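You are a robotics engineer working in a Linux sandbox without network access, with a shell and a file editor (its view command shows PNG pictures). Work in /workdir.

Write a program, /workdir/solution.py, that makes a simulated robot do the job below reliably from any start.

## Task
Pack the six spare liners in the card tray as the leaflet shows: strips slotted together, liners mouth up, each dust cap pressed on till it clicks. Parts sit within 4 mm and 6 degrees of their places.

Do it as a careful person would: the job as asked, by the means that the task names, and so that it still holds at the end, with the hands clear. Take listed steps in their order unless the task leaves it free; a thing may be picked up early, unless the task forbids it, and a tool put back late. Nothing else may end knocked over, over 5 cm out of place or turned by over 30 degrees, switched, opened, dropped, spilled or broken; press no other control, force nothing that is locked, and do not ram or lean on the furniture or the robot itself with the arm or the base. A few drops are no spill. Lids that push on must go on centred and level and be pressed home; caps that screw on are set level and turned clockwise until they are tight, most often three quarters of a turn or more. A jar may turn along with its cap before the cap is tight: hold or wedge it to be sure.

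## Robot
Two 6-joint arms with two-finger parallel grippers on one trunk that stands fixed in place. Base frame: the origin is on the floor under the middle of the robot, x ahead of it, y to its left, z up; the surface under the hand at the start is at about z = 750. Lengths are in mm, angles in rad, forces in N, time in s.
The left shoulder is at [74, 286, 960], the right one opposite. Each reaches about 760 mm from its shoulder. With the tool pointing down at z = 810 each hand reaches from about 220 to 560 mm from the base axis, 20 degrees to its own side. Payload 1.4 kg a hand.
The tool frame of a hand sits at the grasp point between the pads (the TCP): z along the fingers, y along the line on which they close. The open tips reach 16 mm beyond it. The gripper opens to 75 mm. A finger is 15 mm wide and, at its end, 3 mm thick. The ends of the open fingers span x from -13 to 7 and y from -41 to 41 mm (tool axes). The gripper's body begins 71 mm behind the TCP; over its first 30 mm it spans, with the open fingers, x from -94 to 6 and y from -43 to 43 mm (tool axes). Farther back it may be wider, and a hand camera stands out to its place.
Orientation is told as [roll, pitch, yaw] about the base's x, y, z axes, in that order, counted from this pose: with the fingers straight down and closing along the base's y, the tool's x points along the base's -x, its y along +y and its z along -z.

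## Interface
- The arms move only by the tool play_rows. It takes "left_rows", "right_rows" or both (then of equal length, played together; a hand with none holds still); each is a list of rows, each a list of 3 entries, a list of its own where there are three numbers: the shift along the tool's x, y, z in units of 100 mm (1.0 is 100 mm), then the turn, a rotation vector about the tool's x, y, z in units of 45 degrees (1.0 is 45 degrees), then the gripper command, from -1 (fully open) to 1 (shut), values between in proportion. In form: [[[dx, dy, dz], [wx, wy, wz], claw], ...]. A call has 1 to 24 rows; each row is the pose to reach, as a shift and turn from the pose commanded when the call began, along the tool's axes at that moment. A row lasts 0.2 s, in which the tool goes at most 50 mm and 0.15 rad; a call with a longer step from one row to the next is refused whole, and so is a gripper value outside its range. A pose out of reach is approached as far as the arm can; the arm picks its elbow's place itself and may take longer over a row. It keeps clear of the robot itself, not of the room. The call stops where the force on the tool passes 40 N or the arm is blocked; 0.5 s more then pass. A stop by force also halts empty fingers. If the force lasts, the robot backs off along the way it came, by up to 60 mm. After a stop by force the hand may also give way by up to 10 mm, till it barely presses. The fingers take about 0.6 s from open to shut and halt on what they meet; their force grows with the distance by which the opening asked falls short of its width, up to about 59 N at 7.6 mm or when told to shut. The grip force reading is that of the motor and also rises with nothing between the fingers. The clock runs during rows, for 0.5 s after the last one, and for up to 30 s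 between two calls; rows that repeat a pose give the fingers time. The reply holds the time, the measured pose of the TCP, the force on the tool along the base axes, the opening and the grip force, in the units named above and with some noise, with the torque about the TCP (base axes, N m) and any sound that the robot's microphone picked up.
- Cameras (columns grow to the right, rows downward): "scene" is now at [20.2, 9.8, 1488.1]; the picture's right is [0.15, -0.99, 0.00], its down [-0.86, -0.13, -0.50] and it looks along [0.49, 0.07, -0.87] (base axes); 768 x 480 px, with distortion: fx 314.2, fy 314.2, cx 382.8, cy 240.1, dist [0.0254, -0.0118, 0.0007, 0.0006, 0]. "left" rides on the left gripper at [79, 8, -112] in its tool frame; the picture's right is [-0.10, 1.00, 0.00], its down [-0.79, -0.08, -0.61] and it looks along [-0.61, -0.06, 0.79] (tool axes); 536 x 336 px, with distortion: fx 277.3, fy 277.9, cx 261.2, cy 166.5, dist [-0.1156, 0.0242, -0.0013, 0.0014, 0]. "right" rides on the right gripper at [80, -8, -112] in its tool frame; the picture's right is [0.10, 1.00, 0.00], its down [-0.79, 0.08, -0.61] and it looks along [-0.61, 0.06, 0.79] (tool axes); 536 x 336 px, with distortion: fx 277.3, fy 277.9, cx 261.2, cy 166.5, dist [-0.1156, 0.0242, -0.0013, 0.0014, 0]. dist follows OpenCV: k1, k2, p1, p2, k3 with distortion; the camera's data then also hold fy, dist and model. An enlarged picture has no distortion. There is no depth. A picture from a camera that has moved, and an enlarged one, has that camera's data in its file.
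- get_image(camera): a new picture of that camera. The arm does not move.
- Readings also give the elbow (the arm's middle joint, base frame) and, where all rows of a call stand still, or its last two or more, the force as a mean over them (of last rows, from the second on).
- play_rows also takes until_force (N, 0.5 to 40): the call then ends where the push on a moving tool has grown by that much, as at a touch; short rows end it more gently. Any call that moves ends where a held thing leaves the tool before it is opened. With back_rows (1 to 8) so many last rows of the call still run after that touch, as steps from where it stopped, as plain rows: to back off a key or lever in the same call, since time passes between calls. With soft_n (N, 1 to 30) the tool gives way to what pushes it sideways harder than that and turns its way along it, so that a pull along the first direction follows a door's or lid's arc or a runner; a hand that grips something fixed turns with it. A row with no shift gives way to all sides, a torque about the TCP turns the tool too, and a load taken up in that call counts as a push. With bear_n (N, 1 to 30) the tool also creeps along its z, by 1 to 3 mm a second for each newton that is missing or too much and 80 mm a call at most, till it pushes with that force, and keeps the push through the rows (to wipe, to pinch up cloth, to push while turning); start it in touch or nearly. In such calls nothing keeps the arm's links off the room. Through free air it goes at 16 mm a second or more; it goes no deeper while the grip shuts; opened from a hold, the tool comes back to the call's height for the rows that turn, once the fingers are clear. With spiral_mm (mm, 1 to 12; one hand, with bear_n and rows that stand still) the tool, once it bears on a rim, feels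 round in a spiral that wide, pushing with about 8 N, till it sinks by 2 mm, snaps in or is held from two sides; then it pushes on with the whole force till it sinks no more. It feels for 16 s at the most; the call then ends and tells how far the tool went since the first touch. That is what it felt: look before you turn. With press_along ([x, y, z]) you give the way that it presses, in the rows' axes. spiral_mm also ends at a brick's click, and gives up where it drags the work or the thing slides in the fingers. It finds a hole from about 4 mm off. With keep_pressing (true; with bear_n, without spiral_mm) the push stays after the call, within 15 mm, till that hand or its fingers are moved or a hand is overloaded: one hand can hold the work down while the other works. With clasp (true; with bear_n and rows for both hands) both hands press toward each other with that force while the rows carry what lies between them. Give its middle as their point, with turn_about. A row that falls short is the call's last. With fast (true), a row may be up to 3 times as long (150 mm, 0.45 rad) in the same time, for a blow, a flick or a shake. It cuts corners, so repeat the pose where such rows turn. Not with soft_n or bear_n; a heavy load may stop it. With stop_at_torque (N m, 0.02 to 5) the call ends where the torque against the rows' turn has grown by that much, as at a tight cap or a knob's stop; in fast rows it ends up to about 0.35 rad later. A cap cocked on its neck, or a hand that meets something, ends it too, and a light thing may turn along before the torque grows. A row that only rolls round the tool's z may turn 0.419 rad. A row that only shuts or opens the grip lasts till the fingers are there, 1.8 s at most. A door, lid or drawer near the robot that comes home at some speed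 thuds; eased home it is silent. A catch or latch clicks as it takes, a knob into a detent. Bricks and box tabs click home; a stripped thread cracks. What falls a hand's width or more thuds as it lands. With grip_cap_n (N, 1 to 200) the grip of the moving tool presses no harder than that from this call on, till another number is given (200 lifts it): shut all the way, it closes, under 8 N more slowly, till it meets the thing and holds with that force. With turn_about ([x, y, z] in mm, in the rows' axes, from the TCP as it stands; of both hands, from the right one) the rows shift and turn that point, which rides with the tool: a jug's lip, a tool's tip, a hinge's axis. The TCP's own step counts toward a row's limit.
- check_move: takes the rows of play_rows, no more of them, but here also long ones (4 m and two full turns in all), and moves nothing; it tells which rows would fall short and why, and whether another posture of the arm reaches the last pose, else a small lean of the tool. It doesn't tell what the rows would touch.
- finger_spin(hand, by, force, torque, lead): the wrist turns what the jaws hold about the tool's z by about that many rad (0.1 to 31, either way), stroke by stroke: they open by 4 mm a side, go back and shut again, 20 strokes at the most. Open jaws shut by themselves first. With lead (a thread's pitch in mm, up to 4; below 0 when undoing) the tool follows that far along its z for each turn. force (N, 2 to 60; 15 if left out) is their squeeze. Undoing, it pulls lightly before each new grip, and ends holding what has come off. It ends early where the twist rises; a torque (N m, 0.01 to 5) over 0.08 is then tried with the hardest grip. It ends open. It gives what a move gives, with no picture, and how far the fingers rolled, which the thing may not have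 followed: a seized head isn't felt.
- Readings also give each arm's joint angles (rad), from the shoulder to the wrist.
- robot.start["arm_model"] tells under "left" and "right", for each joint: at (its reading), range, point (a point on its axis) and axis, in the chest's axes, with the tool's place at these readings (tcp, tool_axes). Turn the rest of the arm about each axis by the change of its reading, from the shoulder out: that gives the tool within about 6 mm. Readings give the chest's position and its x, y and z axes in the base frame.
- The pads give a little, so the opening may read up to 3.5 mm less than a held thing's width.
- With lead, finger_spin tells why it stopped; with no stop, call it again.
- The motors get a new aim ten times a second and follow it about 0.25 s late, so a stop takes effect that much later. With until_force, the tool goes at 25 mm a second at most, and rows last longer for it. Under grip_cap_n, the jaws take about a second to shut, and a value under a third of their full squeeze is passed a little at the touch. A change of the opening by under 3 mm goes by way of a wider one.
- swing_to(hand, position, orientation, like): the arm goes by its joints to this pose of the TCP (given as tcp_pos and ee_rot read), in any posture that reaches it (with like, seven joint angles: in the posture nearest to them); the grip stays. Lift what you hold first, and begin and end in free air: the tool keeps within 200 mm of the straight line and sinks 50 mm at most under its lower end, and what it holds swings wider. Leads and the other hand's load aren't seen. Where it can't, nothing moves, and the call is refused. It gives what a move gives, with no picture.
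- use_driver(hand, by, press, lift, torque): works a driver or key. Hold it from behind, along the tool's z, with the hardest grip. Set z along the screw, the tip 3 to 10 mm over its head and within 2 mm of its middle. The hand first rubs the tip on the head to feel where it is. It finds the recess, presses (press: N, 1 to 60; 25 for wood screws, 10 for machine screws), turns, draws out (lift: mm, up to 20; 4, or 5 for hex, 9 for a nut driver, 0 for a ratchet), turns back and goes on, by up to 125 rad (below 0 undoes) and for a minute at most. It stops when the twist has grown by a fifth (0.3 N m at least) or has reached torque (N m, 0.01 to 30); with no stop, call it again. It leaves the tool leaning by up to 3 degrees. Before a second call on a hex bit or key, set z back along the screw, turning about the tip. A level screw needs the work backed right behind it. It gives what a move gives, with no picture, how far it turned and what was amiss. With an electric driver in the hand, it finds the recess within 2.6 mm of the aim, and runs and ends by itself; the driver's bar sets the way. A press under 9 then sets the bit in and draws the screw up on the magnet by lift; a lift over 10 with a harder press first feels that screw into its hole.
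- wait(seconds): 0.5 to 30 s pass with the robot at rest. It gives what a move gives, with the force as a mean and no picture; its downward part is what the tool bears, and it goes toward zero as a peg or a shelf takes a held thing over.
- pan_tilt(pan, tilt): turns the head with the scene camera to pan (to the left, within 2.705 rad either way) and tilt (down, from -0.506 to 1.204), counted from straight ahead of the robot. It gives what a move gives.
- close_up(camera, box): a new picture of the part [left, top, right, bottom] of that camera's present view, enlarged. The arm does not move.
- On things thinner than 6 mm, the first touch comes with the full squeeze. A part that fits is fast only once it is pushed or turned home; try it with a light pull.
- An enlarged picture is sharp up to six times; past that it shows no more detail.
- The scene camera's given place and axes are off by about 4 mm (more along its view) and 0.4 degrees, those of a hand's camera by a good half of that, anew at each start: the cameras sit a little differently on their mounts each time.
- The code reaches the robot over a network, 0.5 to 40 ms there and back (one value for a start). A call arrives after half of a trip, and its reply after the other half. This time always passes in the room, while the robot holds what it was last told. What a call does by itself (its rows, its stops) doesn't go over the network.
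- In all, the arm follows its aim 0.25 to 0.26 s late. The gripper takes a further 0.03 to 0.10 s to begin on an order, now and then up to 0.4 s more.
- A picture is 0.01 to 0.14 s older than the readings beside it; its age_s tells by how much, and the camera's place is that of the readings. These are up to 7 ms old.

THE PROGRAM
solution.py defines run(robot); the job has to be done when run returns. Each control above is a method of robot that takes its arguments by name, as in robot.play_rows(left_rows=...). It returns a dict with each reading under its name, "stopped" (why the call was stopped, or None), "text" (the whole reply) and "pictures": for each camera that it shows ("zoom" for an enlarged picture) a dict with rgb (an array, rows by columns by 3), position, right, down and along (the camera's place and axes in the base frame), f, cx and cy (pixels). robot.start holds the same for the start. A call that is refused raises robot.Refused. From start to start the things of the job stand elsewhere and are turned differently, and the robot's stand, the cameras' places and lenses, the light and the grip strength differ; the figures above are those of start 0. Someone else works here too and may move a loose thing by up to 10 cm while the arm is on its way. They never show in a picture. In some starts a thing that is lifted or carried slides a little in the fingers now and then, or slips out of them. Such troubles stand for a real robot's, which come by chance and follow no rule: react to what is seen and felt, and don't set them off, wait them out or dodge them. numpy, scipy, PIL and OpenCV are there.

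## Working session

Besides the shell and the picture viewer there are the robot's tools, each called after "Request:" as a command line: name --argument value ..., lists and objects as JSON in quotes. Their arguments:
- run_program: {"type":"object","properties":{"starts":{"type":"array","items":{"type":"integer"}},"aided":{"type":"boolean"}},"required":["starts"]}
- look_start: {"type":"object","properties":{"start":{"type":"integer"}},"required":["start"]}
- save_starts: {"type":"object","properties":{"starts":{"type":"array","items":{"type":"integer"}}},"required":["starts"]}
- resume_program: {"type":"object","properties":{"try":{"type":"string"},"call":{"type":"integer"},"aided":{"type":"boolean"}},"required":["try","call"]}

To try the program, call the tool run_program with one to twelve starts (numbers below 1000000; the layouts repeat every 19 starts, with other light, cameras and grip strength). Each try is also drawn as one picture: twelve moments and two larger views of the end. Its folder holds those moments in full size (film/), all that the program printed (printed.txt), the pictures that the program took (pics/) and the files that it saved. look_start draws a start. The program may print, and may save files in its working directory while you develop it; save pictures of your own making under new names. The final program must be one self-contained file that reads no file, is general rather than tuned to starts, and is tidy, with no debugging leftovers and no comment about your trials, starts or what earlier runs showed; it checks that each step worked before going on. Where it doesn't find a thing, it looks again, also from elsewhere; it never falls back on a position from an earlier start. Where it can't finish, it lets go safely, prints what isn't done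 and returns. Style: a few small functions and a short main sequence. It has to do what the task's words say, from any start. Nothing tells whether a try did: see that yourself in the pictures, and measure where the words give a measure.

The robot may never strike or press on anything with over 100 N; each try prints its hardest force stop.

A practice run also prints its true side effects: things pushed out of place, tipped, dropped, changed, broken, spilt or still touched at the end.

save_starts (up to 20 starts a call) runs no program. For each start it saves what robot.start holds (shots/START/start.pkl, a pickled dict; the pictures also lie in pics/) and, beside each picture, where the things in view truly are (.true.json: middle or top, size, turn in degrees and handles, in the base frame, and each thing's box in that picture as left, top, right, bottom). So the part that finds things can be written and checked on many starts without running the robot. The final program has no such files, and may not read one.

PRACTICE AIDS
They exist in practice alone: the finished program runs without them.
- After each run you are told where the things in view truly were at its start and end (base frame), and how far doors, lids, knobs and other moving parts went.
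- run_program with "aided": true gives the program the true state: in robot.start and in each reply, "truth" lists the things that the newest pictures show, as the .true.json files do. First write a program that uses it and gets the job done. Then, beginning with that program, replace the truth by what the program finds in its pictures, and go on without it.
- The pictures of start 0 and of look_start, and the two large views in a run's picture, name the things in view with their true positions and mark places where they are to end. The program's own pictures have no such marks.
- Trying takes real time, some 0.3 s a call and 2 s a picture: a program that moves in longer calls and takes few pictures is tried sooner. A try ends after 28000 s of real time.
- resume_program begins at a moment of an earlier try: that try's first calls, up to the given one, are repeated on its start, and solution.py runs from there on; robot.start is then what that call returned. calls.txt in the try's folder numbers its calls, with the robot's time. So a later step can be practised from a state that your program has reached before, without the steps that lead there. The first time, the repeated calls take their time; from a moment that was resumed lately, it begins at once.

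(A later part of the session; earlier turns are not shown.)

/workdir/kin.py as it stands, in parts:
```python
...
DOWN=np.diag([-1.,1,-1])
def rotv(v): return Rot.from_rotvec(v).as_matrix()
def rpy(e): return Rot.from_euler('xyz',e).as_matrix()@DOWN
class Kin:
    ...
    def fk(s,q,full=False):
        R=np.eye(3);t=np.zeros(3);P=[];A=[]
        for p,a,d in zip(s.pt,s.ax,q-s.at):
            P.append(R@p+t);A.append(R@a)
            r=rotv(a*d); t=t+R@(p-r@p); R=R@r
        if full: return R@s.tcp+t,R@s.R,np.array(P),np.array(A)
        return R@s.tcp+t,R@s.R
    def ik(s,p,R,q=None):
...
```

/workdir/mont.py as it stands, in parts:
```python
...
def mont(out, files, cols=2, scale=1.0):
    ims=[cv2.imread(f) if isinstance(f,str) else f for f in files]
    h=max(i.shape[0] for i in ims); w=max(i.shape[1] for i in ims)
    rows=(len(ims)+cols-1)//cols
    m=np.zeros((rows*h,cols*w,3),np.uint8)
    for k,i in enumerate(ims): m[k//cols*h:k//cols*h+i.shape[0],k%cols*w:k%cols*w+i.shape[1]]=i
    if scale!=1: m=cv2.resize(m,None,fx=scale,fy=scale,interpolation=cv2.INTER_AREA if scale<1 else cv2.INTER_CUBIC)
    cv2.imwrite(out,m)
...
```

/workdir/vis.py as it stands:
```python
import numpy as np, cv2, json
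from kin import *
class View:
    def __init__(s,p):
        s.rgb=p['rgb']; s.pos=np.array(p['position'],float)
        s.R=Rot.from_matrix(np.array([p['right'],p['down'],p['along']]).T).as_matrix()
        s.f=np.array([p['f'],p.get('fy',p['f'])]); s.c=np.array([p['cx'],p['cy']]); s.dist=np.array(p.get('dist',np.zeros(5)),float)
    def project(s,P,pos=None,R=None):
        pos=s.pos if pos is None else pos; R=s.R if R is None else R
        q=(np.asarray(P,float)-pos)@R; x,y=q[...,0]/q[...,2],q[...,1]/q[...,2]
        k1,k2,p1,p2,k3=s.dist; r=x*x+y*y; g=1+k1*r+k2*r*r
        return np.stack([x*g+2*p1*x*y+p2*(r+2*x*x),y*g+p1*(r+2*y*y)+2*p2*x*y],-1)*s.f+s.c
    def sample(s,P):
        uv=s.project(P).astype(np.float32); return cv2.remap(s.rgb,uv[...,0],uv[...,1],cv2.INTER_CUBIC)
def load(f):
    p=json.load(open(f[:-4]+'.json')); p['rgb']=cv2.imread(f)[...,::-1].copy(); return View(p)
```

View /workdir/v/a.png

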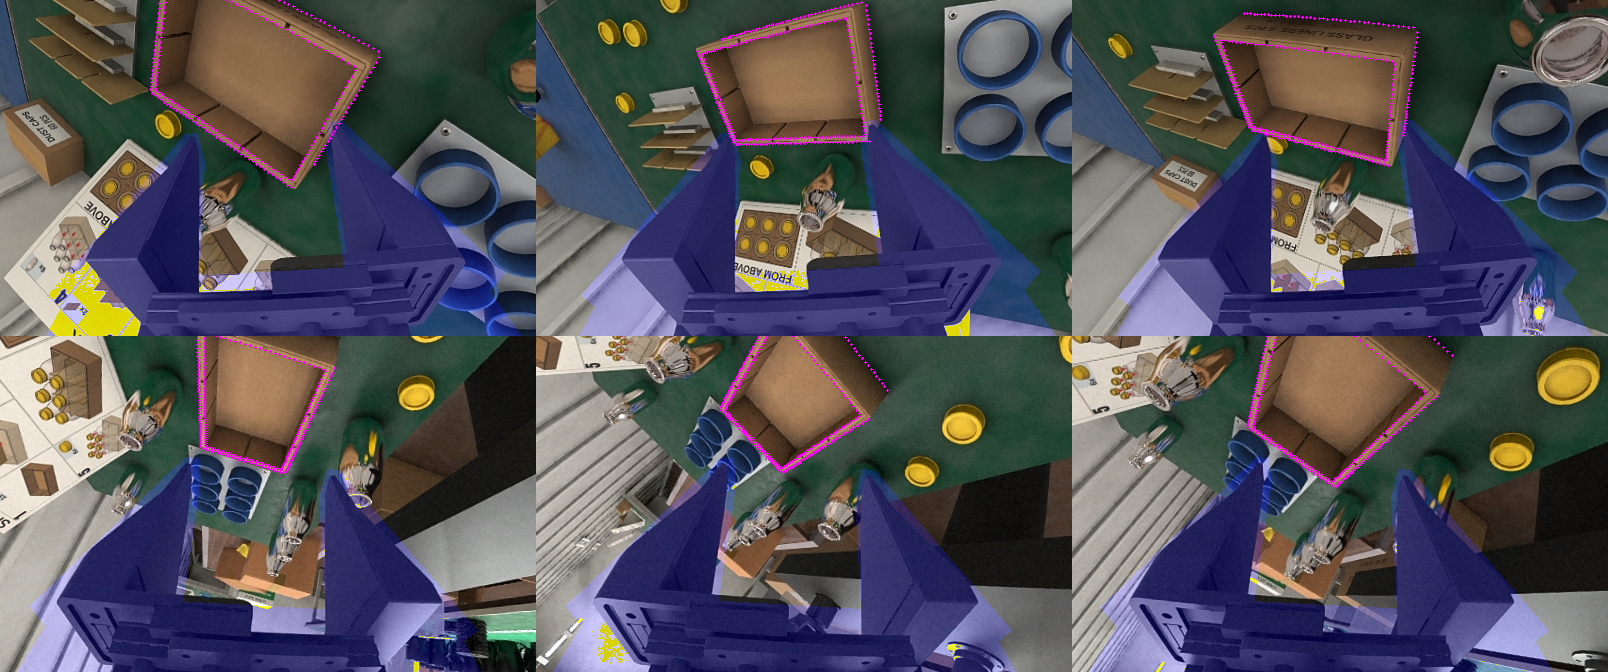

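```bash
cd /workdir; cat > /tmp/a.py <<'E'
import sys; sys.path.insert(0,'/workdir')
from vis import *; import pickle
np.set_printoptions(precision=2,suppress=True,linewidth=190)
S=pickle.load(open('shots/0/start.pkl','rb'))
def skew(v): return np.cross(np.eye(3),v)
def feats(K,o,names):
    p,R,P,A=K.fk(o['q'],True)
    J=np.vstack([np.cross(A,p-P).T,A.T*200])*np.pi/180
    coms=[(1,(P[1]+P[2])/2,1.3),(2,(P[2]+P[3])/2,0.9),(3,P[4],0.45),(4,P[5],0.4),(5,p+R@[-44,0,-90],0.6)]
    tau=np.array([sum(m*9.81e-3*np.cross(c-P[j],[0,0,-1])@A[j] for k,c,m in coms if k>=j) for j in range(6)])
    F=dict(off=J,sag=(J*tau)[:,1:5],back=(J*np.tanh(tau/0.05))[:,3:5],dirn=J*np.sign(o['qc']-o['q']),gain=J*(o['q']-[0,.5,1.5,1,1.57,0]),
      cam=np.block([[R,np.zeros((3,3))],[np.zeros((3,3)),R*200*np.pi/180]]),
      base=np.block([[np.eye(3),-skew(p-[430,0,780])*np.pi/180],[np.zeros((3,3)),np.eye(3)*200*np.pi/180]])[:,[0,1,2,5]])
    sd=dict(off=2,sag=1,back=1,dirn=.5,gain=1,cam=[2,2,2,.5,.5,.5],base=[1,1,1,.5])
    return np.hstack([F[n] for n in names]),np.hstack([np.ones(F[n].shape[1])*sd[n] for n in names]),tau
for names in (['off','cam','base'],['off','sag','cam','base'],['off','sag','back','cam','base'],['off','sag','back','dirn','cam','base'],['off','sag','back','gain','cam','base']):
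  print(names)
  for st in (0,3,8,13):
    D=pickle.load(open(f'v/cal{st}.pkl','rb'))
    for side in ('left','right'):
        K=Kin(S,side); O=[o for o in D if o['side']==side and o['n']>130]
        X=np.array([feats(K,o,names)[0] for o in O]); sd=feats(K,O[0],names)[1]
        Y=np.array([np.r_[o['pt']-o['p'],Rot.from_matrix(o['Rt']@o['R'].T).as_rotvec()*200] for o in O])
        def fit(X,Y):
            X=X.reshape(-1,X.shape[-1]); return np.linalg.solve(X.T@X+np.diag(0.7**2/sd**2),X.T@Y.ravel())
        w=fit(X,Y); loo=np.array([Y[i]-X[i]@fit(np.delete(X,i,0),np.delete(Y,i,0)) for i in range(len(O))])
        print(st,side[0],len(O),np.sqrt((loo[:,:3]**2).mean()).round(2),np.sqrt((loo[:,3:]**2).mean()).round(2),w[:-10] if len(names)>4 else '', w[-10:-4] if len(names)==5 else '')
E
python3 /tmp/a.py
```

```text
['off', 'cam', 'base']
0 l 16 0.91 0.72  
0 r 5 4.06 2.89  
3 l 16 1.17 0.95  
3 r 16 2.1 1.68  
8 l 9 1.72 0.89  
8 r 11 1.43 0.98  
13 l 15 1.7 1.12  
13 r 14 1.93 1.43  
['off', 'sag', 'cam', 'base']
0 l 16 0.92 0.59  
0 r 5 4.41 4.16  
3 l 16 1.08 1.04  
3 r 16 2.09 1.71  
8 l 9 1.41 1.19  
8 r 11 1.41 1.06  
13 l 15 1.73 1.12  
13 r 14 1.86 1.57  
['off', 'sag', 'back', 'cam', 'base']
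0 l 16 0.92 0.6 [ 1.71 -0.63  0.82 -0.95  2.97 -0.66  0.05 -0.13  0.41  1.06 -0.24 -0.  ] [ 0.05  2.46 -2.08 -0.02  0.01 -0.08]
0 r 5 4.66 4.09 [ 0.63 -1.94  2.46 -3.16 -2.13 -3.21  0.18 -0.11  0.12 -0.32 -0.79 -0.02] [-0.89  0.2  -4.59  0.54  0.08 -0.21]
3 l 16 1.08 1.04 [-0.6   0.6  -1.58  2.51  1.28  0.45 -0.    0.27  0.77  0.26  0.64  0.01] [ 2.53 -0.61 -0.82 -0.06 -0.06  0.  ]
3 r 16 2.08 1.7 [-0.76 -0.38 -0.58  0.09 -2.14  1.08  0.11  0.17  0.01  0.37  0.02 -0.11] [ 1.72  2.17 -3.49  0.59  0.36 -0.04]
8 l 9 1.41 1.19 [ 0.84 -1.83  1.59 -2.14  0.64  3.21  0.12 -0.16  0.55  0.44 -0.53 -0.03] [-0.96 -0.2   1.7  -0.1  -0.07 -0.19]
8 r 11 1.42 1.07 [ 0.65  0.59  0.87  0.64  2.6  -1.95  0.   -0.23  0.59  0.11  0.16 -0.  ] [-0.24  1.13  2.91  0.11 -0.09 -0.18]
13 l 15 1.73 1.13 [-0.99  0.95 -1.2   1.94  0.08 -2.33 -0.04  0.22  0.38 -0.74  0.12  0.09] [-0.4   1.98 -2.94 -0.09  0.15  0.05]
13 r 14 1.86 1.58 [-0.4   0.24  2.89  2.09  2.13  1.31  0.02 -0.52  1.14  0.38  0.52 -0.08] [-1.99 -0.04  1.89 -0.36  0.09  0.08]
['off', 'sag', 'back', 'dirn', 'cam', 'base']
0 l 16 0.63 0.56 [ 1.66 -0.42  0.18 -0.86  2.97 -0.67  0.04 -0.02  0.22  0.34 -0.22  0.16 -0.16 -0.01  0.   -0.   -0.03 -0.04] 
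0 r 5 5.63 3.97 [ 0.31 -2.08  3.18 -3.36 -2.38 -3.11  0.19 -0.23  0.58  0.15 -0.84 -0.18 -0.49  0.07  0.08  0.16 -0.35 -0.32] 
3 l 16 1.12 1.04 [-0.56  0.5  -1.75  2.62  1.28  0.45  0.01  0.29  0.7   0.16  0.67  0.05 -0.07 -0.02  0.07  0.03  0.01  0.  ] 
3 r 16 2.11 1.76 [-0.75 -0.36 -2.15  0.26 -2.08  1.17  0.12  0.41 -0.06  0.16  0.07 -0.05 -0.05  0.14  0.27  0.17  0.03  0.03] 
8 l 9 1.49 1.27 [ 0.85 -1.71  1.36 -2.06  0.64  3.19  0.11 -0.13  0.45  0.37 -0.52  0.01 -0.05  0.05  0.05  0.01  0.   -0.04] 
8 r 11 1.29 1.06 [ 0.57  0.86  0.44  0.67  2.54 -2.   -0.02 -0.15  0.43 -0.06  0.17  0.08 -0.15  0.01 -0.04 -0.05 -0.02  0.05] 
13 l 15 1.96 1.2 [-1.06  1.25 -1.48  2.51  0.1  -2.39 -0.02  0.09 -0.35 -0.47  0.47  0.05 -0.11  0.18  0.44  0.09  0.01 -0.01] 
13 r 14 1.97 1.57 [-0.42  0.19  2.31  2.15  2.16  1.36  0.05 -0.42  0.98  0.32  0.54 -0.01 -0.07 -0.08  0.01 -0.    0.05  0.06] 
['off', 'sag', 'back', 'gain', 'cam', 'base']
0 l 16 0.92 0.65 [ 1.77 -0.55  0.56 -0.87  2.98 -0.64  0.04 -0.07  0.22  0.33 -0.22 -0.05 -0.07 -0.08 -0.2  -0.33 -0.59 -0.03] 
0 r 5 4.91 3.84 [-0.24 -1.19  0.82 -4.31 -2.09 -3.56 -0.05  0.55  1.33 -0.64 -1.08  0.06  1.45  0.17 -2.33 -0.99  1.2   0.03] 
3 l 16 1.15 0.95 [-0.26  0.78 -4.27  3.46  1.28  0.38  0.08  0.57 -0.54  0.25  0.88  0.01 -0.58  0.24  1.17  0.22 -0.24  0.02] 
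3 r 16 2.14 1.75 [-0.77 -0.7  -1.54  0.69 -2.1   1.22  0.17  0.25 -0.51 -0.06  0.17 -0.12  0.04  0.15  0.61  0.1  -0.27  0.09] 
8 l 9 1.37 1.24 [ 0.59 -1.3   2.05 -2.49  0.68  3.38 -0.03 -0.08  0.8   0.16 -0.62 -0.13  0.47  0.22 -1.12 -0.97 -0.16 -0.09] 
8 r 11 1.43 1.11 [ 0.99  0.97  0.32  0.58  2.6  -1.89  0.   -0.18  0.64  0.11  0.15 -0.05 -0.5  -0.03  0.28  0.53 -0.28  0.13] 
13 l 15 1.77 1.16 [-0.95  0.86 -0.76  2.    0.09 -2.32  0.05 -0.05  0.25 -0.19  0.32  0.12 -0.12 -0.    1.08  0.86  0.4  -0.04] 
13 r 14 1.71 1.56 [-0.24 -0.95 -1.45  3.61  2.2   1.64  0.32 -0.12 -0.24  0.15  0.9  -0.08 -0.09 -0.39  1.9   0.61 -0.25  0.03] 
```

```bash
cd /workdir
cat > solution.py <<'E'
import numpy as np, cv2, pickle, time, os, sys
sys.path.insert(0,'/workdir')
from vis import *
def eul(R): return Rot.from_matrix(R@DOWN).as_euler('xyz')
def run(robot):
    park=lambda s,g: robot.swing_to(hand=s,position=[100,600*g,1050],orientation=[0,-0.5,1.4*g])
    park('left',1)
    r=robot.pan_tilt(pan=0.0,tilt=0.95)
    c=View(robot.get_image(camera='scene')['pictures']['scene']); out=[]
    def zoom(p,w):
        u,v=c.project(p); h=w*480/768
        return robot.close_up(camera='scene',box=[u-w/2,v-h/2,u+w/2,v+h/2])['pictures']['zoom']
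    K=Kin(robot.start,'right'); p=np.array([420,60,1020.])
    y=(c.pos-p)/np.linalg.norm(c.pos-p); z=np.array([0.5,1,0.]); z-=y*(y@z); z/=np.linalg.norm(z)
    for a,g in ((0,-1),(0,1),(-np.pi/2,1),(-np.pi/2,-1),(np.pi/2,1),(np.pi/2,-1),(np.pi,-1),(np.pi,1)):
        R=np.array([np.cross(y,z),y,z]).T@rotv([0,0,a])
        if K.ik(p,R,np.array([0,.5,1.5,0,1.57,0])) is None: continue
        robot.swing_to(hand='right',position=p.tolist(),orientation=eul(R).tolist())
        r=robot.play_rows(right_rows=[[[0,0,0],[0,0,0],g]])
        out.append((a,g,r,zoom(p-R[:,2]*50-R[:,0]*10,170),robot.close_up(camera='right',box=[0,0,536,336])['pictures']['zoom']))
    pickle.dump(out,open('data.pkl','wb'))
    print([(o[0],o[1],o[2]['right_gripper_width'],o[2]['right_finger_force'],o[4]['rgb'].shape,o[4]['f']) for o in out])
E
```

```text
(no output)
```

Request:
run_program --starts '[3]' --aided true

```text
start 3: the program ran to its end; ended at 3 s after 3 calls; force stops 0; side effects: none; picture: runs/007_start3/film.png
truly, at the start (base frame, mm): brown card tray middle [446.0, 33.0, 777.0], turned -89.0 degrees; long card strip middle [560.0, -220.0, 789.0], turned -90.0 degrees; short card strip middle [470.0, -220.0, 789.0], turned -90.0 degrees; short card strip middle [515.0, -220.0, 789.0], turned -90.0 degrees; spare glass liner middle [290.0, 510.0, 812.0], turned 161.0 degrees; spare glass liner middle [291.0, 37.0, 812.0], turned 177.0 degrees; spare glass liner middle [302.0, 342.0, 812.0], turned -174.0 degrees; spare glass liner middle [318.0, 224.0, 812.0], turned -145.0 degrees; spare glass liner middle [698.0, 388.0, 812.0], turned -136.0 degrees; spare glass liner middle [586.0, 70.0, 812.0], turned -116.0 degrees; yellow dust cap middle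 [267.0, -46.0, 758.0], turned -11.0 degrees; yellow dust cap middle [447.0, -374.0, 758.0], turned 19.0 degrees; yellow dust cap middle [333.0, -240.0, 758.0], turned -100.0 degrees; yellow dust cap middle [594.0, -74.0, 758.0], turned -48.0 degrees; yellow dust cap middle [307.0, -124.0, 758.0], turned 64.0 degrees; yellow dust cap middle [316.0, -307.0, 758.0], turned -159.0 degrees
truly, at the end (base frame, mm): brown card tray middle [446.0, 33.0, 777.0], turned -89.0 degrees; long card strip middle [560.0, -220.0, 789.0], turned -90.0 degrees; short card strip middle [470.0, -220.0, 789.0], turned -90.0 degrees; short card strip middle [515.0, -220.0, 789.0], turned -90.0 degrees; spare glass liner middle [290.0, 510.0, 812.0], turned 161.0 degrees; spare glass liner middle [291.0, 37.0, 812.0], turned 177.0 degrees; spare glass liner middle [302.0, 342.0, 812.0], turned -174.0 degrees; spare glass liner middle [318.0, 224.0, 812.0], turned -145.0 degrees; spare glass liner middle [698.0, 388.0, 812.0], turned -136.0 degrees; spare glass liner middle [586.0, 70.0, 812.0], turned -116.0 degrees; yellow dust cap middle [267.0, -46.0, 758.0], turned -11.0 degrees; yellow dust cap middle [447.0, -374.0, 758.0], turned 19.0 degrees; yellow dust cap middle [333.0, -240.0, 758.0], turned -100.0 degrees; yellow dust cap middle [594.0, -74.0, 758.0], turned -48.0 degrees; yellow dust cap middle [307.0, -124.0, 758.0], turned 64.0 degrees; yellow dust cap middle [316.0, -307.0, 758.0], turned -159.0 degrees
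[]
```

```bash
cd /workdir; cat >> vis.py <<'E'
def rect(v,o,ex,ey,w,h,s,gain=1.4):
    X,Y=np.meshgrid(np.arange(-w*s,w*s)/s,np.arange(-h*s,h*s)/s)
    im=v.sample(np.array(o)+X[...,None]*np.array(ex)+Y[...,None]*np.array(ey))[...,::-1].copy()
    im=np.clip(im*float(gain),0,255).astype(np.uint8)
    for x in range(-w//10*10,w,10):
        for y in range(-h//10*10,h,10):
            cv2.circle(im,(int((x+w)*s),int((y+h)*s)),4 if x==y==0 else 2 if x%50==0 and y%50==0 else 1,(255,0,255),-1)
    return im
E
cat > /tmp/a.py <<'E'
import sys; sys.path.insert(0,'/workdir')
from vis import *; from mont import *; import pickle
D=pickle.load(open('runs/007_start3/data.pkl','rb')); ims=[]
K=Kin(pickle.load(open('shots/3/start.pkl','rb')),'right')
for a,g,r,z,h in D:
    v=View(z); v.pos+=[11.1,.7,-1.3]; v.R=rotv(np.radians([-.2,.6,-.3]))@v.R
    p,R=K.fk(np.array(r['right_joint angles'])[[0,1,3,4,5,6]]+np.radians([-.76,0,0,.1,-2.14,1.08]))
    ims.append(rect(v,p-R[:,2]*50,R[:,2],R[:,0] if abs(np.sin(a))<.5 else R[:,1],100,105,4,2))
mont('v/a.png',ims[:4],2)
E
python3 /tmp/a.py
```

```text
Traceback (most recent call last):
  File "/tmp/a.py", line 9, in <module>
    mont('v/a.png',ims[:4],2)
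    ~~~~^^^^^^^^^^^^^^^^^^^^^
  File "/workdir/mont.py", line 4, in mont
    h=max(i.shape[0] for i in ims); w=max(i.shape[1] for i in ims)
ValueError: max() iterable argument is empty
```

View /workdir/v/a.png

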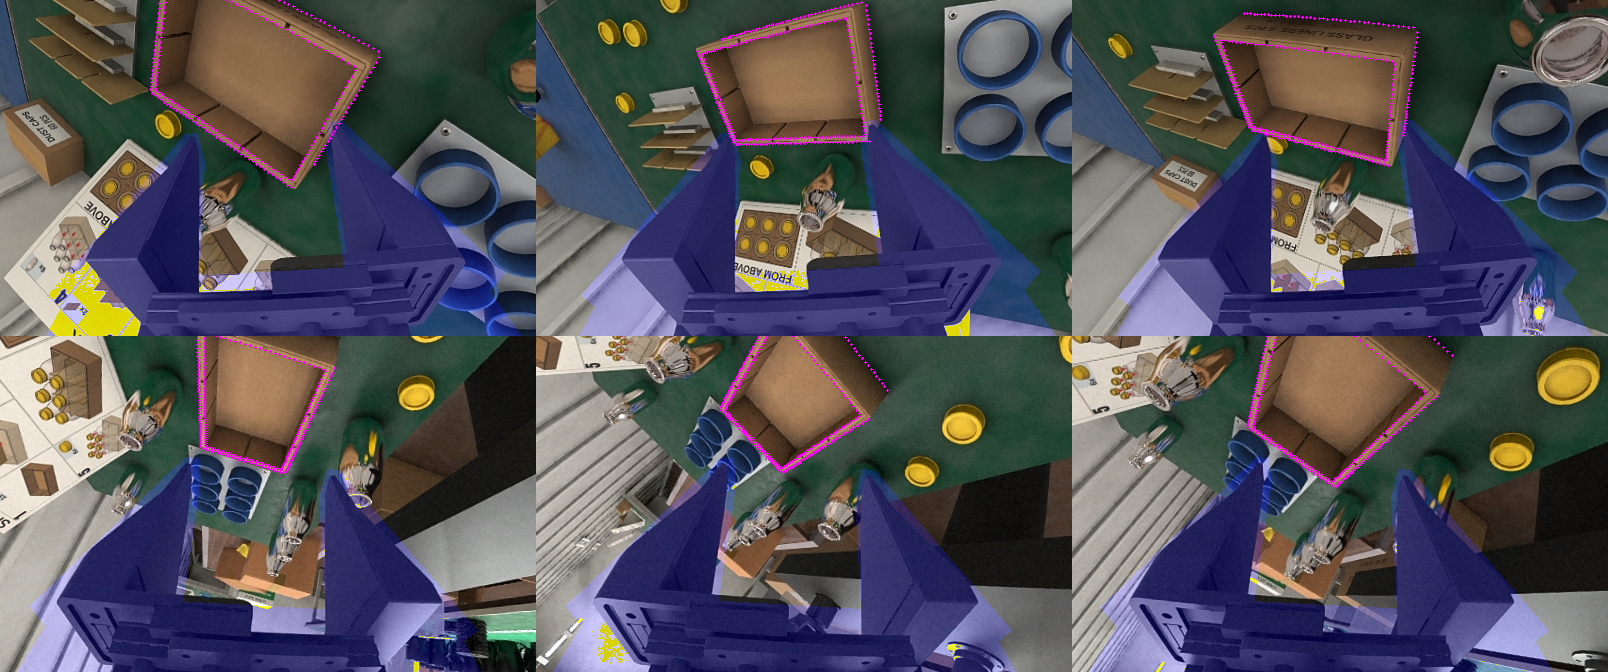

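```bash
cd /workdir; mkdir -p src; cat > src/a_geometry.py <<'E'
"""Packs six glass liners in the card tray: strips first, then the liners, then the dust caps.

Lengths are in mm and angles in rad. A pose is a 4 x 4 matrix in the base frame; most functions
take whole arrays of poses. Every part's frame lies at the middle of its underside, z up.
"""
import itertools

import cv2
import numpy as np
from scipy.optimize import least_squares
from scipy.spatial.transform import Rotation

DEG = np.pi / 180
X, Y, Z = np.eye(3)
BENCH = 750.0


class Trouble(Exception):
    """A step did not work out; the message says what was seen or felt."""


# ---------------------------------------------------------------- poses

def shift(*offset):
    """The pose shifted by a vector, or by x, y and z."""
    offset = np.asarray(offset[0] if len(offset) == 1 else np.stack(np.broadcast_arrays(*offset), -1), float)
    out = np.tile(np.eye(4), offset.shape[:-1] + (1, 1))
    out[..., :3, 3] = offset
    return out


def turn(axis, angle=1.0):
    """The pose turned by the rotation vector axis * angle."""
    vector = np.asarray(axis, float) * np.asarray(angle, float)[..., None]
    out = shift(vector * 0)
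    out[..., :3, :3] = Rotation.from_rotvec(vector.reshape(-1, 3)).as_matrix().reshape(vector.shape + (3,))
    return out


def nudge(step):
    """The pose of six numbers: a shift and a rotation vector."""
    step = np.asarray(step, float)
    return shift(step[..., :3]) @ turn(step[..., 3:])


def as_step(pose):
    return np.r_[pose[:3, 3], Rotation.from_matrix(pose[:3, :3]).as_rotvec()]


def inverse(pose):
    return np.linalg.inv(pose)


def origin(pose):
    return pose[..., :3, 3]


def carry(pose, points):
    """Points given in the pose's frame, in the frame around it."""
    moved = np.asarray(points, float) @ np.swapaxes(pose[..., :3, :3], -1, -2)
    return moved + (origin(pose) if np.ndim(points) == 1 or pose.ndim == 2 else origin(pose)[..., None, :])


def length(vectors):
    return np.linalg.norm(vectors, axis=-1)


def unit(vectors):
    return vectors / (length(vectors)[..., None] + 1e-12)


def heading(vector):
    return np.arctan2(vector[..., 1], vector[..., 0])


def tilt(pose):
    return np.arccos(np.clip(pose[..., 2, 2], -1, 1))


def grid(*ranges):
    """One flat array for each range, together holding all their combinations."""
    return [a.ravel() for a in np.meshgrid(*ranges, indexing="ij")]


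# ---------------------------------------------------------------- kinematics

# Joints are counted from the pose with the upper arm upright and the hand straight ahead, alike for both arms.
JOINT_AXES = np.array([Z, Y, Y, Y, Z, X])
LINKS = np.array([[0, 0, 0], [20, 0, 0], [0, 0, 264], [245, 0, 60], [74, 0, 0], [0, 0, 0.0]])
WRIST_TO_TOOL = shift(166.3, 0, -44) @ turn(Y, 90 * DEG)
JOINT_LOW = np.array([-2.5, -1.53, -1.2, -1.53, -1.3, -2.05])
JOINT_HIGH = np.array([2.5, 2.05, 1.48, 1.53, 1.3, 2.05])
DOWN = turn(Y, np.pi)


def joint_frames(base, joints):
    """The frames of the six joints, followed by that of the tool."""
    frames = [shift(base)]
    for i in range(6):
        frames.append(frames[-1] @ shift(LINKS[i]) @ turn(JOINT_AXES[i], joints[..., i]))
    return frames[1:] + [frames[-1] @ WRIST_TO_TOOL]


def solve_joints(base, tool):
    """The elbow-up joint angles of tool poses; NaN where the arm is too short."""
    hand = tool @ inverse(WRIST_TO_TOOL)
    pan = heading(origin(hand) - base)
    hand = turn(Z, -pan) @ shift(-base) @ hand
    pitch = np.arctan2(-hand[..., 2, 0], hand[..., 0, 0])
    swing = np.arcsin(np.clip(hand[..., 1, 0], -1, 1))
    roll = np.arctan2(-hand[..., 1, 2], hand[..., 1, 1])
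    out = hand[..., 0, 3] - LINKS[1, 0] - LINKS[4, 0] * np.cos(pitch)
    up = hand[..., 2, 3] + LINKS[4, 0] * np.sin(pitch)
    upper, fore = length(LINKS[2:4])
    with np.errstate(invalid="ignore"):
        bend = np.arccos((out ** 2 + up ** 2 - upper ** 2 - fore ** 2) / (2 * upper * fore))
    shoulder = np.arctan2(out, up) - np.arctan2(fore * np.sin(bend), upper + fore * np.cos(bend))
    elbow = bend - np.arctan2(LINKS[3, 0], LINKS[3, 2])
    return np.stack([pan, shoulder, elbow, pitch - shoulder - elbow, swing, roll], -1)
E
cat > solution.py <<'E'
import numpy as np, cv2, pickle, time, os, sys
sys.path.insert(0,'/workdir')
from vis import *
from src.a_geometry import *
def eul(R): return Rot.from_matrix(R@DOWN[:3,:3]).as_euler('xyz')
def poses(cpos):
    p=np.array([400,150,1100.])
    y=unit(cpos-p); z=np.array([0.1,1,0.]); z-=y*(y@z); z=unit(z)
    for a,g in ((0,-1),(0,1),(-np.pi/2,1),(-np.pi/2,-1),(np.pi/2,1),(np.pi/2,-1),(np.pi,-1),(np.pi,1)):
        R=np.array([np.cross(y,z),y,z]).T@rotv([0,0,a]); T=shift(p); T[:3,:3]=R
        q=solve_joints(np.array([60,-300,960.]),T)
        if np.all(q>JOINT_LOW) and np.all(q<JOINT_HIGH): yield a,g,p,R
def run(robot):
    park=lambda s,g: robot.swing_to(hand=s,position=[100,600*g,1050],orientation=[0,-0.5,1.4*g])
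    park('left',1)
    r=robot.pan_tilt(pan=0.0,tilt=0.95)
    c=View(robot.get_image(camera='scene')['pictures']['scene']); out=[]
    def zoom(p,w):
        u,v=c.project(p); h=w*480/768
        return robot.close_up(camera='scene',box=[u-w/2,v-h/2,u+w/2,v+h/2])['pictures']['zoom']
    for a,g,p,R in poses(c.pos):
        robot.swing_to(hand='right',position=p.tolist(),orientation=eul(R).tolist())
        r=robot.play_rows(right_rows=[[[0,0,0],[0,0,0],g]])
        out.append((a,g,r,zoom(p-R[:,2]*50-R[:,0]*10,190),robot.close_up(camera='right',box=[0,0,536,336])['pictures']['zoom']))
    pickle.dump(out,open('data.pkl','wb'))
    print([(o[0],o[1],o[2]['right_gripper_width'],o[2]['right_finger_force'],o[4]['rgb'].shape,o[4]['f']) for o in out])
if __name__=='__main__':
    print([x[:2] for x in poses(np.array([27,0,1495.]))])
    d=pickle.load(open('runs/006_start3/data.pkl','rb')); E=[]
    for o in d['obs']:
        s=o['side']; g=1 if s=='right' else -1; T=shift(o['r'][s+'_tcp_pos']); T[:3,:3]=rpy(o['r'][s+'_ee_rot'])
        q=(np.array(o['r'][s+'_joint angles'])[[0,1,3,4,5,6]]-[0,0,np.pi/2,0,np.pi/2,0])*[g,1,1,1,-g,g]
        b=np.array([60,-300*g,960.]); E.append(np.r_[(solve_joints(b,T)-q)/DEG,origin(joint_frames(b,q)[-1]-T)])
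    print(np.mean(E,0).round(2),np.std(E,0).round(2))
E
python3 solution.py
```

```text
[(0, -1), (0, 1), (-1.5707963267948966, 1), (-1.5707963267948966, -1), (3.141592653589793, -1), (3.141592653589793, 1)]
[-0.   -0.    0.01 -0.02 -0.02  0.    0.01  0.02  0.  ] [0.04 0.07 0.1  0.09 0.05 0.05 0.23 0.22 0.33]
```

Request:
run_program --starts '[3]' --aided true

```text
start 3: the program crashed; ended at 3 s after 4 calls; force stops 0; side effects: none; picture: runs/008_start3/film.png
truly, at the start (base frame, mm): brown card tray middle [446.0, 33.0, 777.0], turned -89.0 degrees; long card strip middle [560.0, -220.0, 789.0], turned -90.0 degrees; short card strip middle [470.0, -220.0, 789.0], turned -90.0 degrees; short card strip middle [515.0, -220.0, 789.0], turned -90.0 degrees; spare glass liner middle [290.0, 510.0, 812.0], turned 161.0 degrees; spare glass liner middle [291.0, 37.0, 812.0], turned 177.0 degrees; spare glass liner middle [302.0, 342.0, 812.0], turned -174.0 degrees; spare glass liner middle [318.0, 224.0, 812.0], turned -145.0 degrees; spare glass liner middle [698.0, 388.0, 812.0], turned -136.0 degrees; spare glass liner middle [586.0, 70.0, 812.0], turned -116.0 degrees; yellow dust cap middle [267.0, -46.0, 758.0], turned -11.0 degrees; yellow dust cap middle [447.0, -374.0, 758.0], turned 19.0 degrees; yellow dust cap middle [333.0, -240.0, 758.0], turned -100.0 degrees; yellow dust cap middle [594.0, -74.0, 758.0], turned -48.0 degrees; yellow dust cap middle [307.0, -124.0, 758.0], turned 64.0 degrees; yellow dust cap middle [316.0, -307.0, 758.0], turned -159.0 degrees
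truly, at the end (base frame, mm): brown card tray middle [446.0, 33.0, 777.0], turned -89.0 degrees; long card strip middle [560.0, -220.0, 789.0], turned -90.0 degrees; short card strip middle [470.0, -220.0, 789.0], turned -90.0 degrees; short card strip middle [515.0, -220.0, 789.0], turned -90.0 degrees; spare glass liner middle [290.0, 510.0, 812.0], turned 161.0 degrees; spare glass liner middle [291.0, 37.0, 812.0], turned 177.0 degrees; spare glass liner middle [302.0, 342.0, 812.0], turned -174.0 degrees; spare glass liner middle [318.0, 224.0, 812.0], turned -145.0 degrees; spare glass liner middle [698.0, 388.0, 812.0], turned -136.0 degrees; spare glass liner middle [586.0, 70.0, 812.0], turned -116.0 degrees; yellow dust cap middle [267.0, -46.0, 758.0], turned -11.0 degrees; yellow dust cap middle [447.0, -374.0, 758.0], turned 19.0 degrees; yellow dust cap middle [333.0, -240.0, 758.0], turned -100.0 degrees; yellow dust cap middle [594.0, -74.0, 758.0], turned -48.0 degrees; yellow dust cap middle [307.0, -124.0, 758.0], turned 64.0 degrees; yellow dust cap middle [316.0, -307.0, 758.0], turned -159.0 degrees
Traceback (most recent call last):
  File "solution.py", line 22, in run
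    robot.swing_to(hand='right',position=p.tolist(),orientation=eul(R).tolist())
    ~~~~~~~~~~~~~~^^^^^^^^^^^^^^^^^^^^^^^^^^^^^^^^^^^^^^^^^^^^^^^^^^^^^^^^^^^^^^
Refused: it found no way there; nothing moved
```

```bash
cd /workdir; sed -i 's/007_start3/008_start3/' /tmp/a.py; python3 /tmp/a.py
```

```text
Traceback (most recent call last):
  File "/tmp/a.py", line 3, in <module>
    D=pickle.load(open('runs/008_start3/data.pkl','rb')); ims=[]
                  ~~~~^^^^^^^^^^^^^^^^^^^^^^^^^^^^^^^^^
FileNotFoundError: [Errno 2] No such file or directory: 'runs/008_start3/data.pkl'
```

View /workdir/v/a.png

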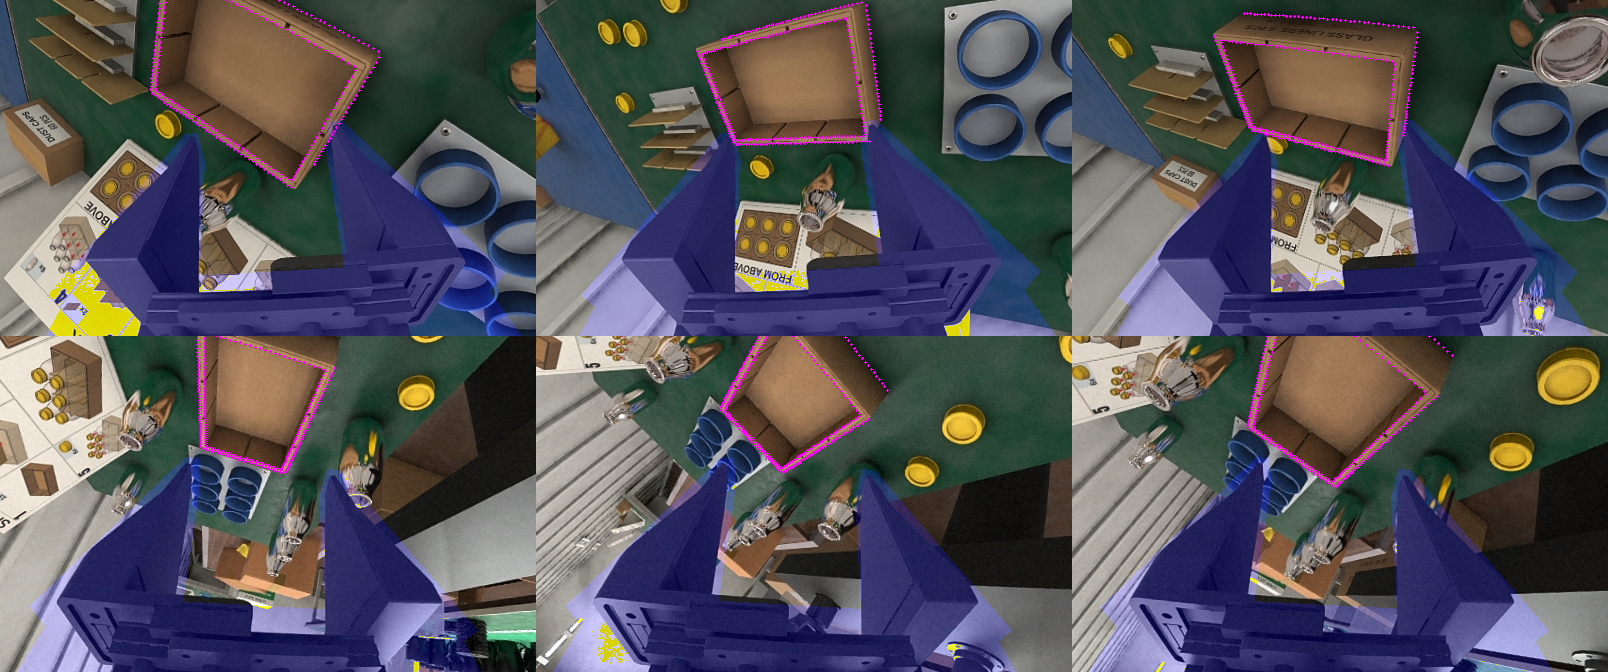

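```bash
cd /workdir; python3 - <<'E'
s=open('solution.py').read()
s=s.replace("    park('left',1)\n","    park('left',1); park('right',-1); B=np.array([60,-300,960.]); T=shift(100,-600,1050); T[:3,:3]=rpy([0,-.5,-1.4]); q0=solve_joints(B,T)\n")
s=s.replace("        robot.swing_to(hand='right',position=p.tolist(),orientation=eul(R).tolist())\n","""        T=shift(p); T[:3,:3]=R; q1=solve_joints(B,T); Q=np.linspace(q0,q1,49); q0=q1
        for k in (0,24):
            F=joint_frames(B,Q[k:k+25])[-1]; S=[as_step(inverse(F[0])@f) for f in F[1:]]
            r=robot.play_rows(right_rows=[[(x[:3]/100).tolist(),(x[3:]/(45*DEG)).tolist(),g] for x in S]); print(r['stopped'],r['right_tcp_pos'],end=' ')
""")
open('solution.py','w').write(s)
E
```

```text
(no output)
```

Request:
run_program --starts '[3]' --aided true

```text
start 3: the program ran to its end; ended at 75 s after 34 calls; force stops 0; side effects: none; picture: runs/009_start3/film.png
truly, at the start (base frame, mm): brown card tray middle [446.0, 33.0, 777.0], turned -89.0 degrees; long card strip middle [560.0, -220.0, 789.0], turned -90.0 degrees; short card strip middle [470.0, -220.0, 789.0], turned -90.0 degrees; short card strip middle [515.0, -220.0, 789.0], turned -90.0 degrees; spare glass liner middle [290.0, 510.0, 812.0], turned 161.0 degrees; spare glass liner middle [291.0, 37.0, 812.0], turned 177.0 degrees; spare glass liner middle [302.0, 342.0, 812.0], turned -174.0 degrees; spare glass liner middle [318.0, 224.0, 812.0], turned -145.0 degrees; spare glass liner middle [698.0, 388.0, 812.0], turned -136.0 degrees; spare glass liner middle [586.0, 70.0, 812.0], turned -116.0 degrees; yellow dust cap middle [267.0, -46.0, 758.0], turned -11.0 degrees; yellow dust cap middle [447.0,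 -374.0, 758.0], turned 19.0 degrees; yellow dust cap middle [333.0, -240.0, 758.0], turned -100.0 degrees; yellow dust cap middle [594.0, -74.0, 758.0], turned -48.0 degrees; yellow dust cap middle [307.0, -124.0, 758.0], turned 64.0 degrees; yellow dust cap middle [316.0, -307.0, 758.0], turned -159.0 degrees
truly, at the end (base frame, mm): brown card tray middle [446.0, 33.0, 777.0], turned -89.0 degrees; long card strip middle [560.0, -220.0, 789.0], turned -90.0 degrees; short card strip middle [470.0, -220.0, 789.0], turned -90.0 degrees; short card strip middle [515.0, -220.0, 789.0], turned -90.0 degrees; spare glass liner middle [290.0, 510.0, 812.0], turned 161.0 degrees; spare glass liner middle [291.0, 37.0, 812.0], turned 177.0 degrees; spare glass liner middle [302.0, 342.0, 812.0], turned -174.0 degrees; spare glass liner middle [318.0, 224.0, 812.0], turned -145.0 degrees; spare glass liner middle [698.0, 388.0, 812.0], turned -136.0 degrees; spare glass liner middle [586.0, 70.0, 812.0], turned -116.0 degrees; yellow dust cap middle [267.0, -46.0, 758.0], turned -11.0 degrees; yellow dust cap middle [447.0, -374.0, 758.0], turned 19.0 degrees; yellow dust cap middle [333.0, -240.0, 758.0], turned -100.0 degrees; yellow dust cap middle [594.0, -74.0, 758.0], turned -48.0 degrees; yellow dust cap middle [307.0, -124.0, 758.0], turned 64.0 degrees; yellow dust cap middle [316.0, -307.0, 758.0], turned -159.0 degrees
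None [585.5, -416.4, 1095.0] None [400.9, 147.3, 1102.9] None [400.6, 148.2, 1101.8] None [400.5, 148.3, 1101.8] None [403.1, 155.1, 1079.9] None [403.8, 151.0, 1091.9] None [403.2, 150.5, 1093.9] None [403.0, 150.5, 1093.9] None [414.0, 151.3, 1107.4] None [401.3, 148.7, 1106.9] None [400.8, 148.7, 1106.1] None [400.7, 148.8, 1105.7] [(0, -1, 74.9, 0.1, (332, 536, 3), 239.2), (0, 1, 0.0, 43.6, (332, 536, 3), 239.2), (-1.5707963267948966, 1, 0.0, 43.5, (332, 536, 3), 239.2), (-1.5707963267948966, -1, 74.9, 0.1, (332, 536, 3), 239.2), (3.141592653589793, -1, 74.9, 0.0, (332, 536, 3), 239.2), (3.141592653589793, 1, 0.0, 38.6, (332, 536, 3), 239.2)]
```

```bash
cd /workdir; sed -i 's/008_start3/009_start3/' /tmp/a.py; python3 /tmp/a.py && echo ok
```

```text
ok
```

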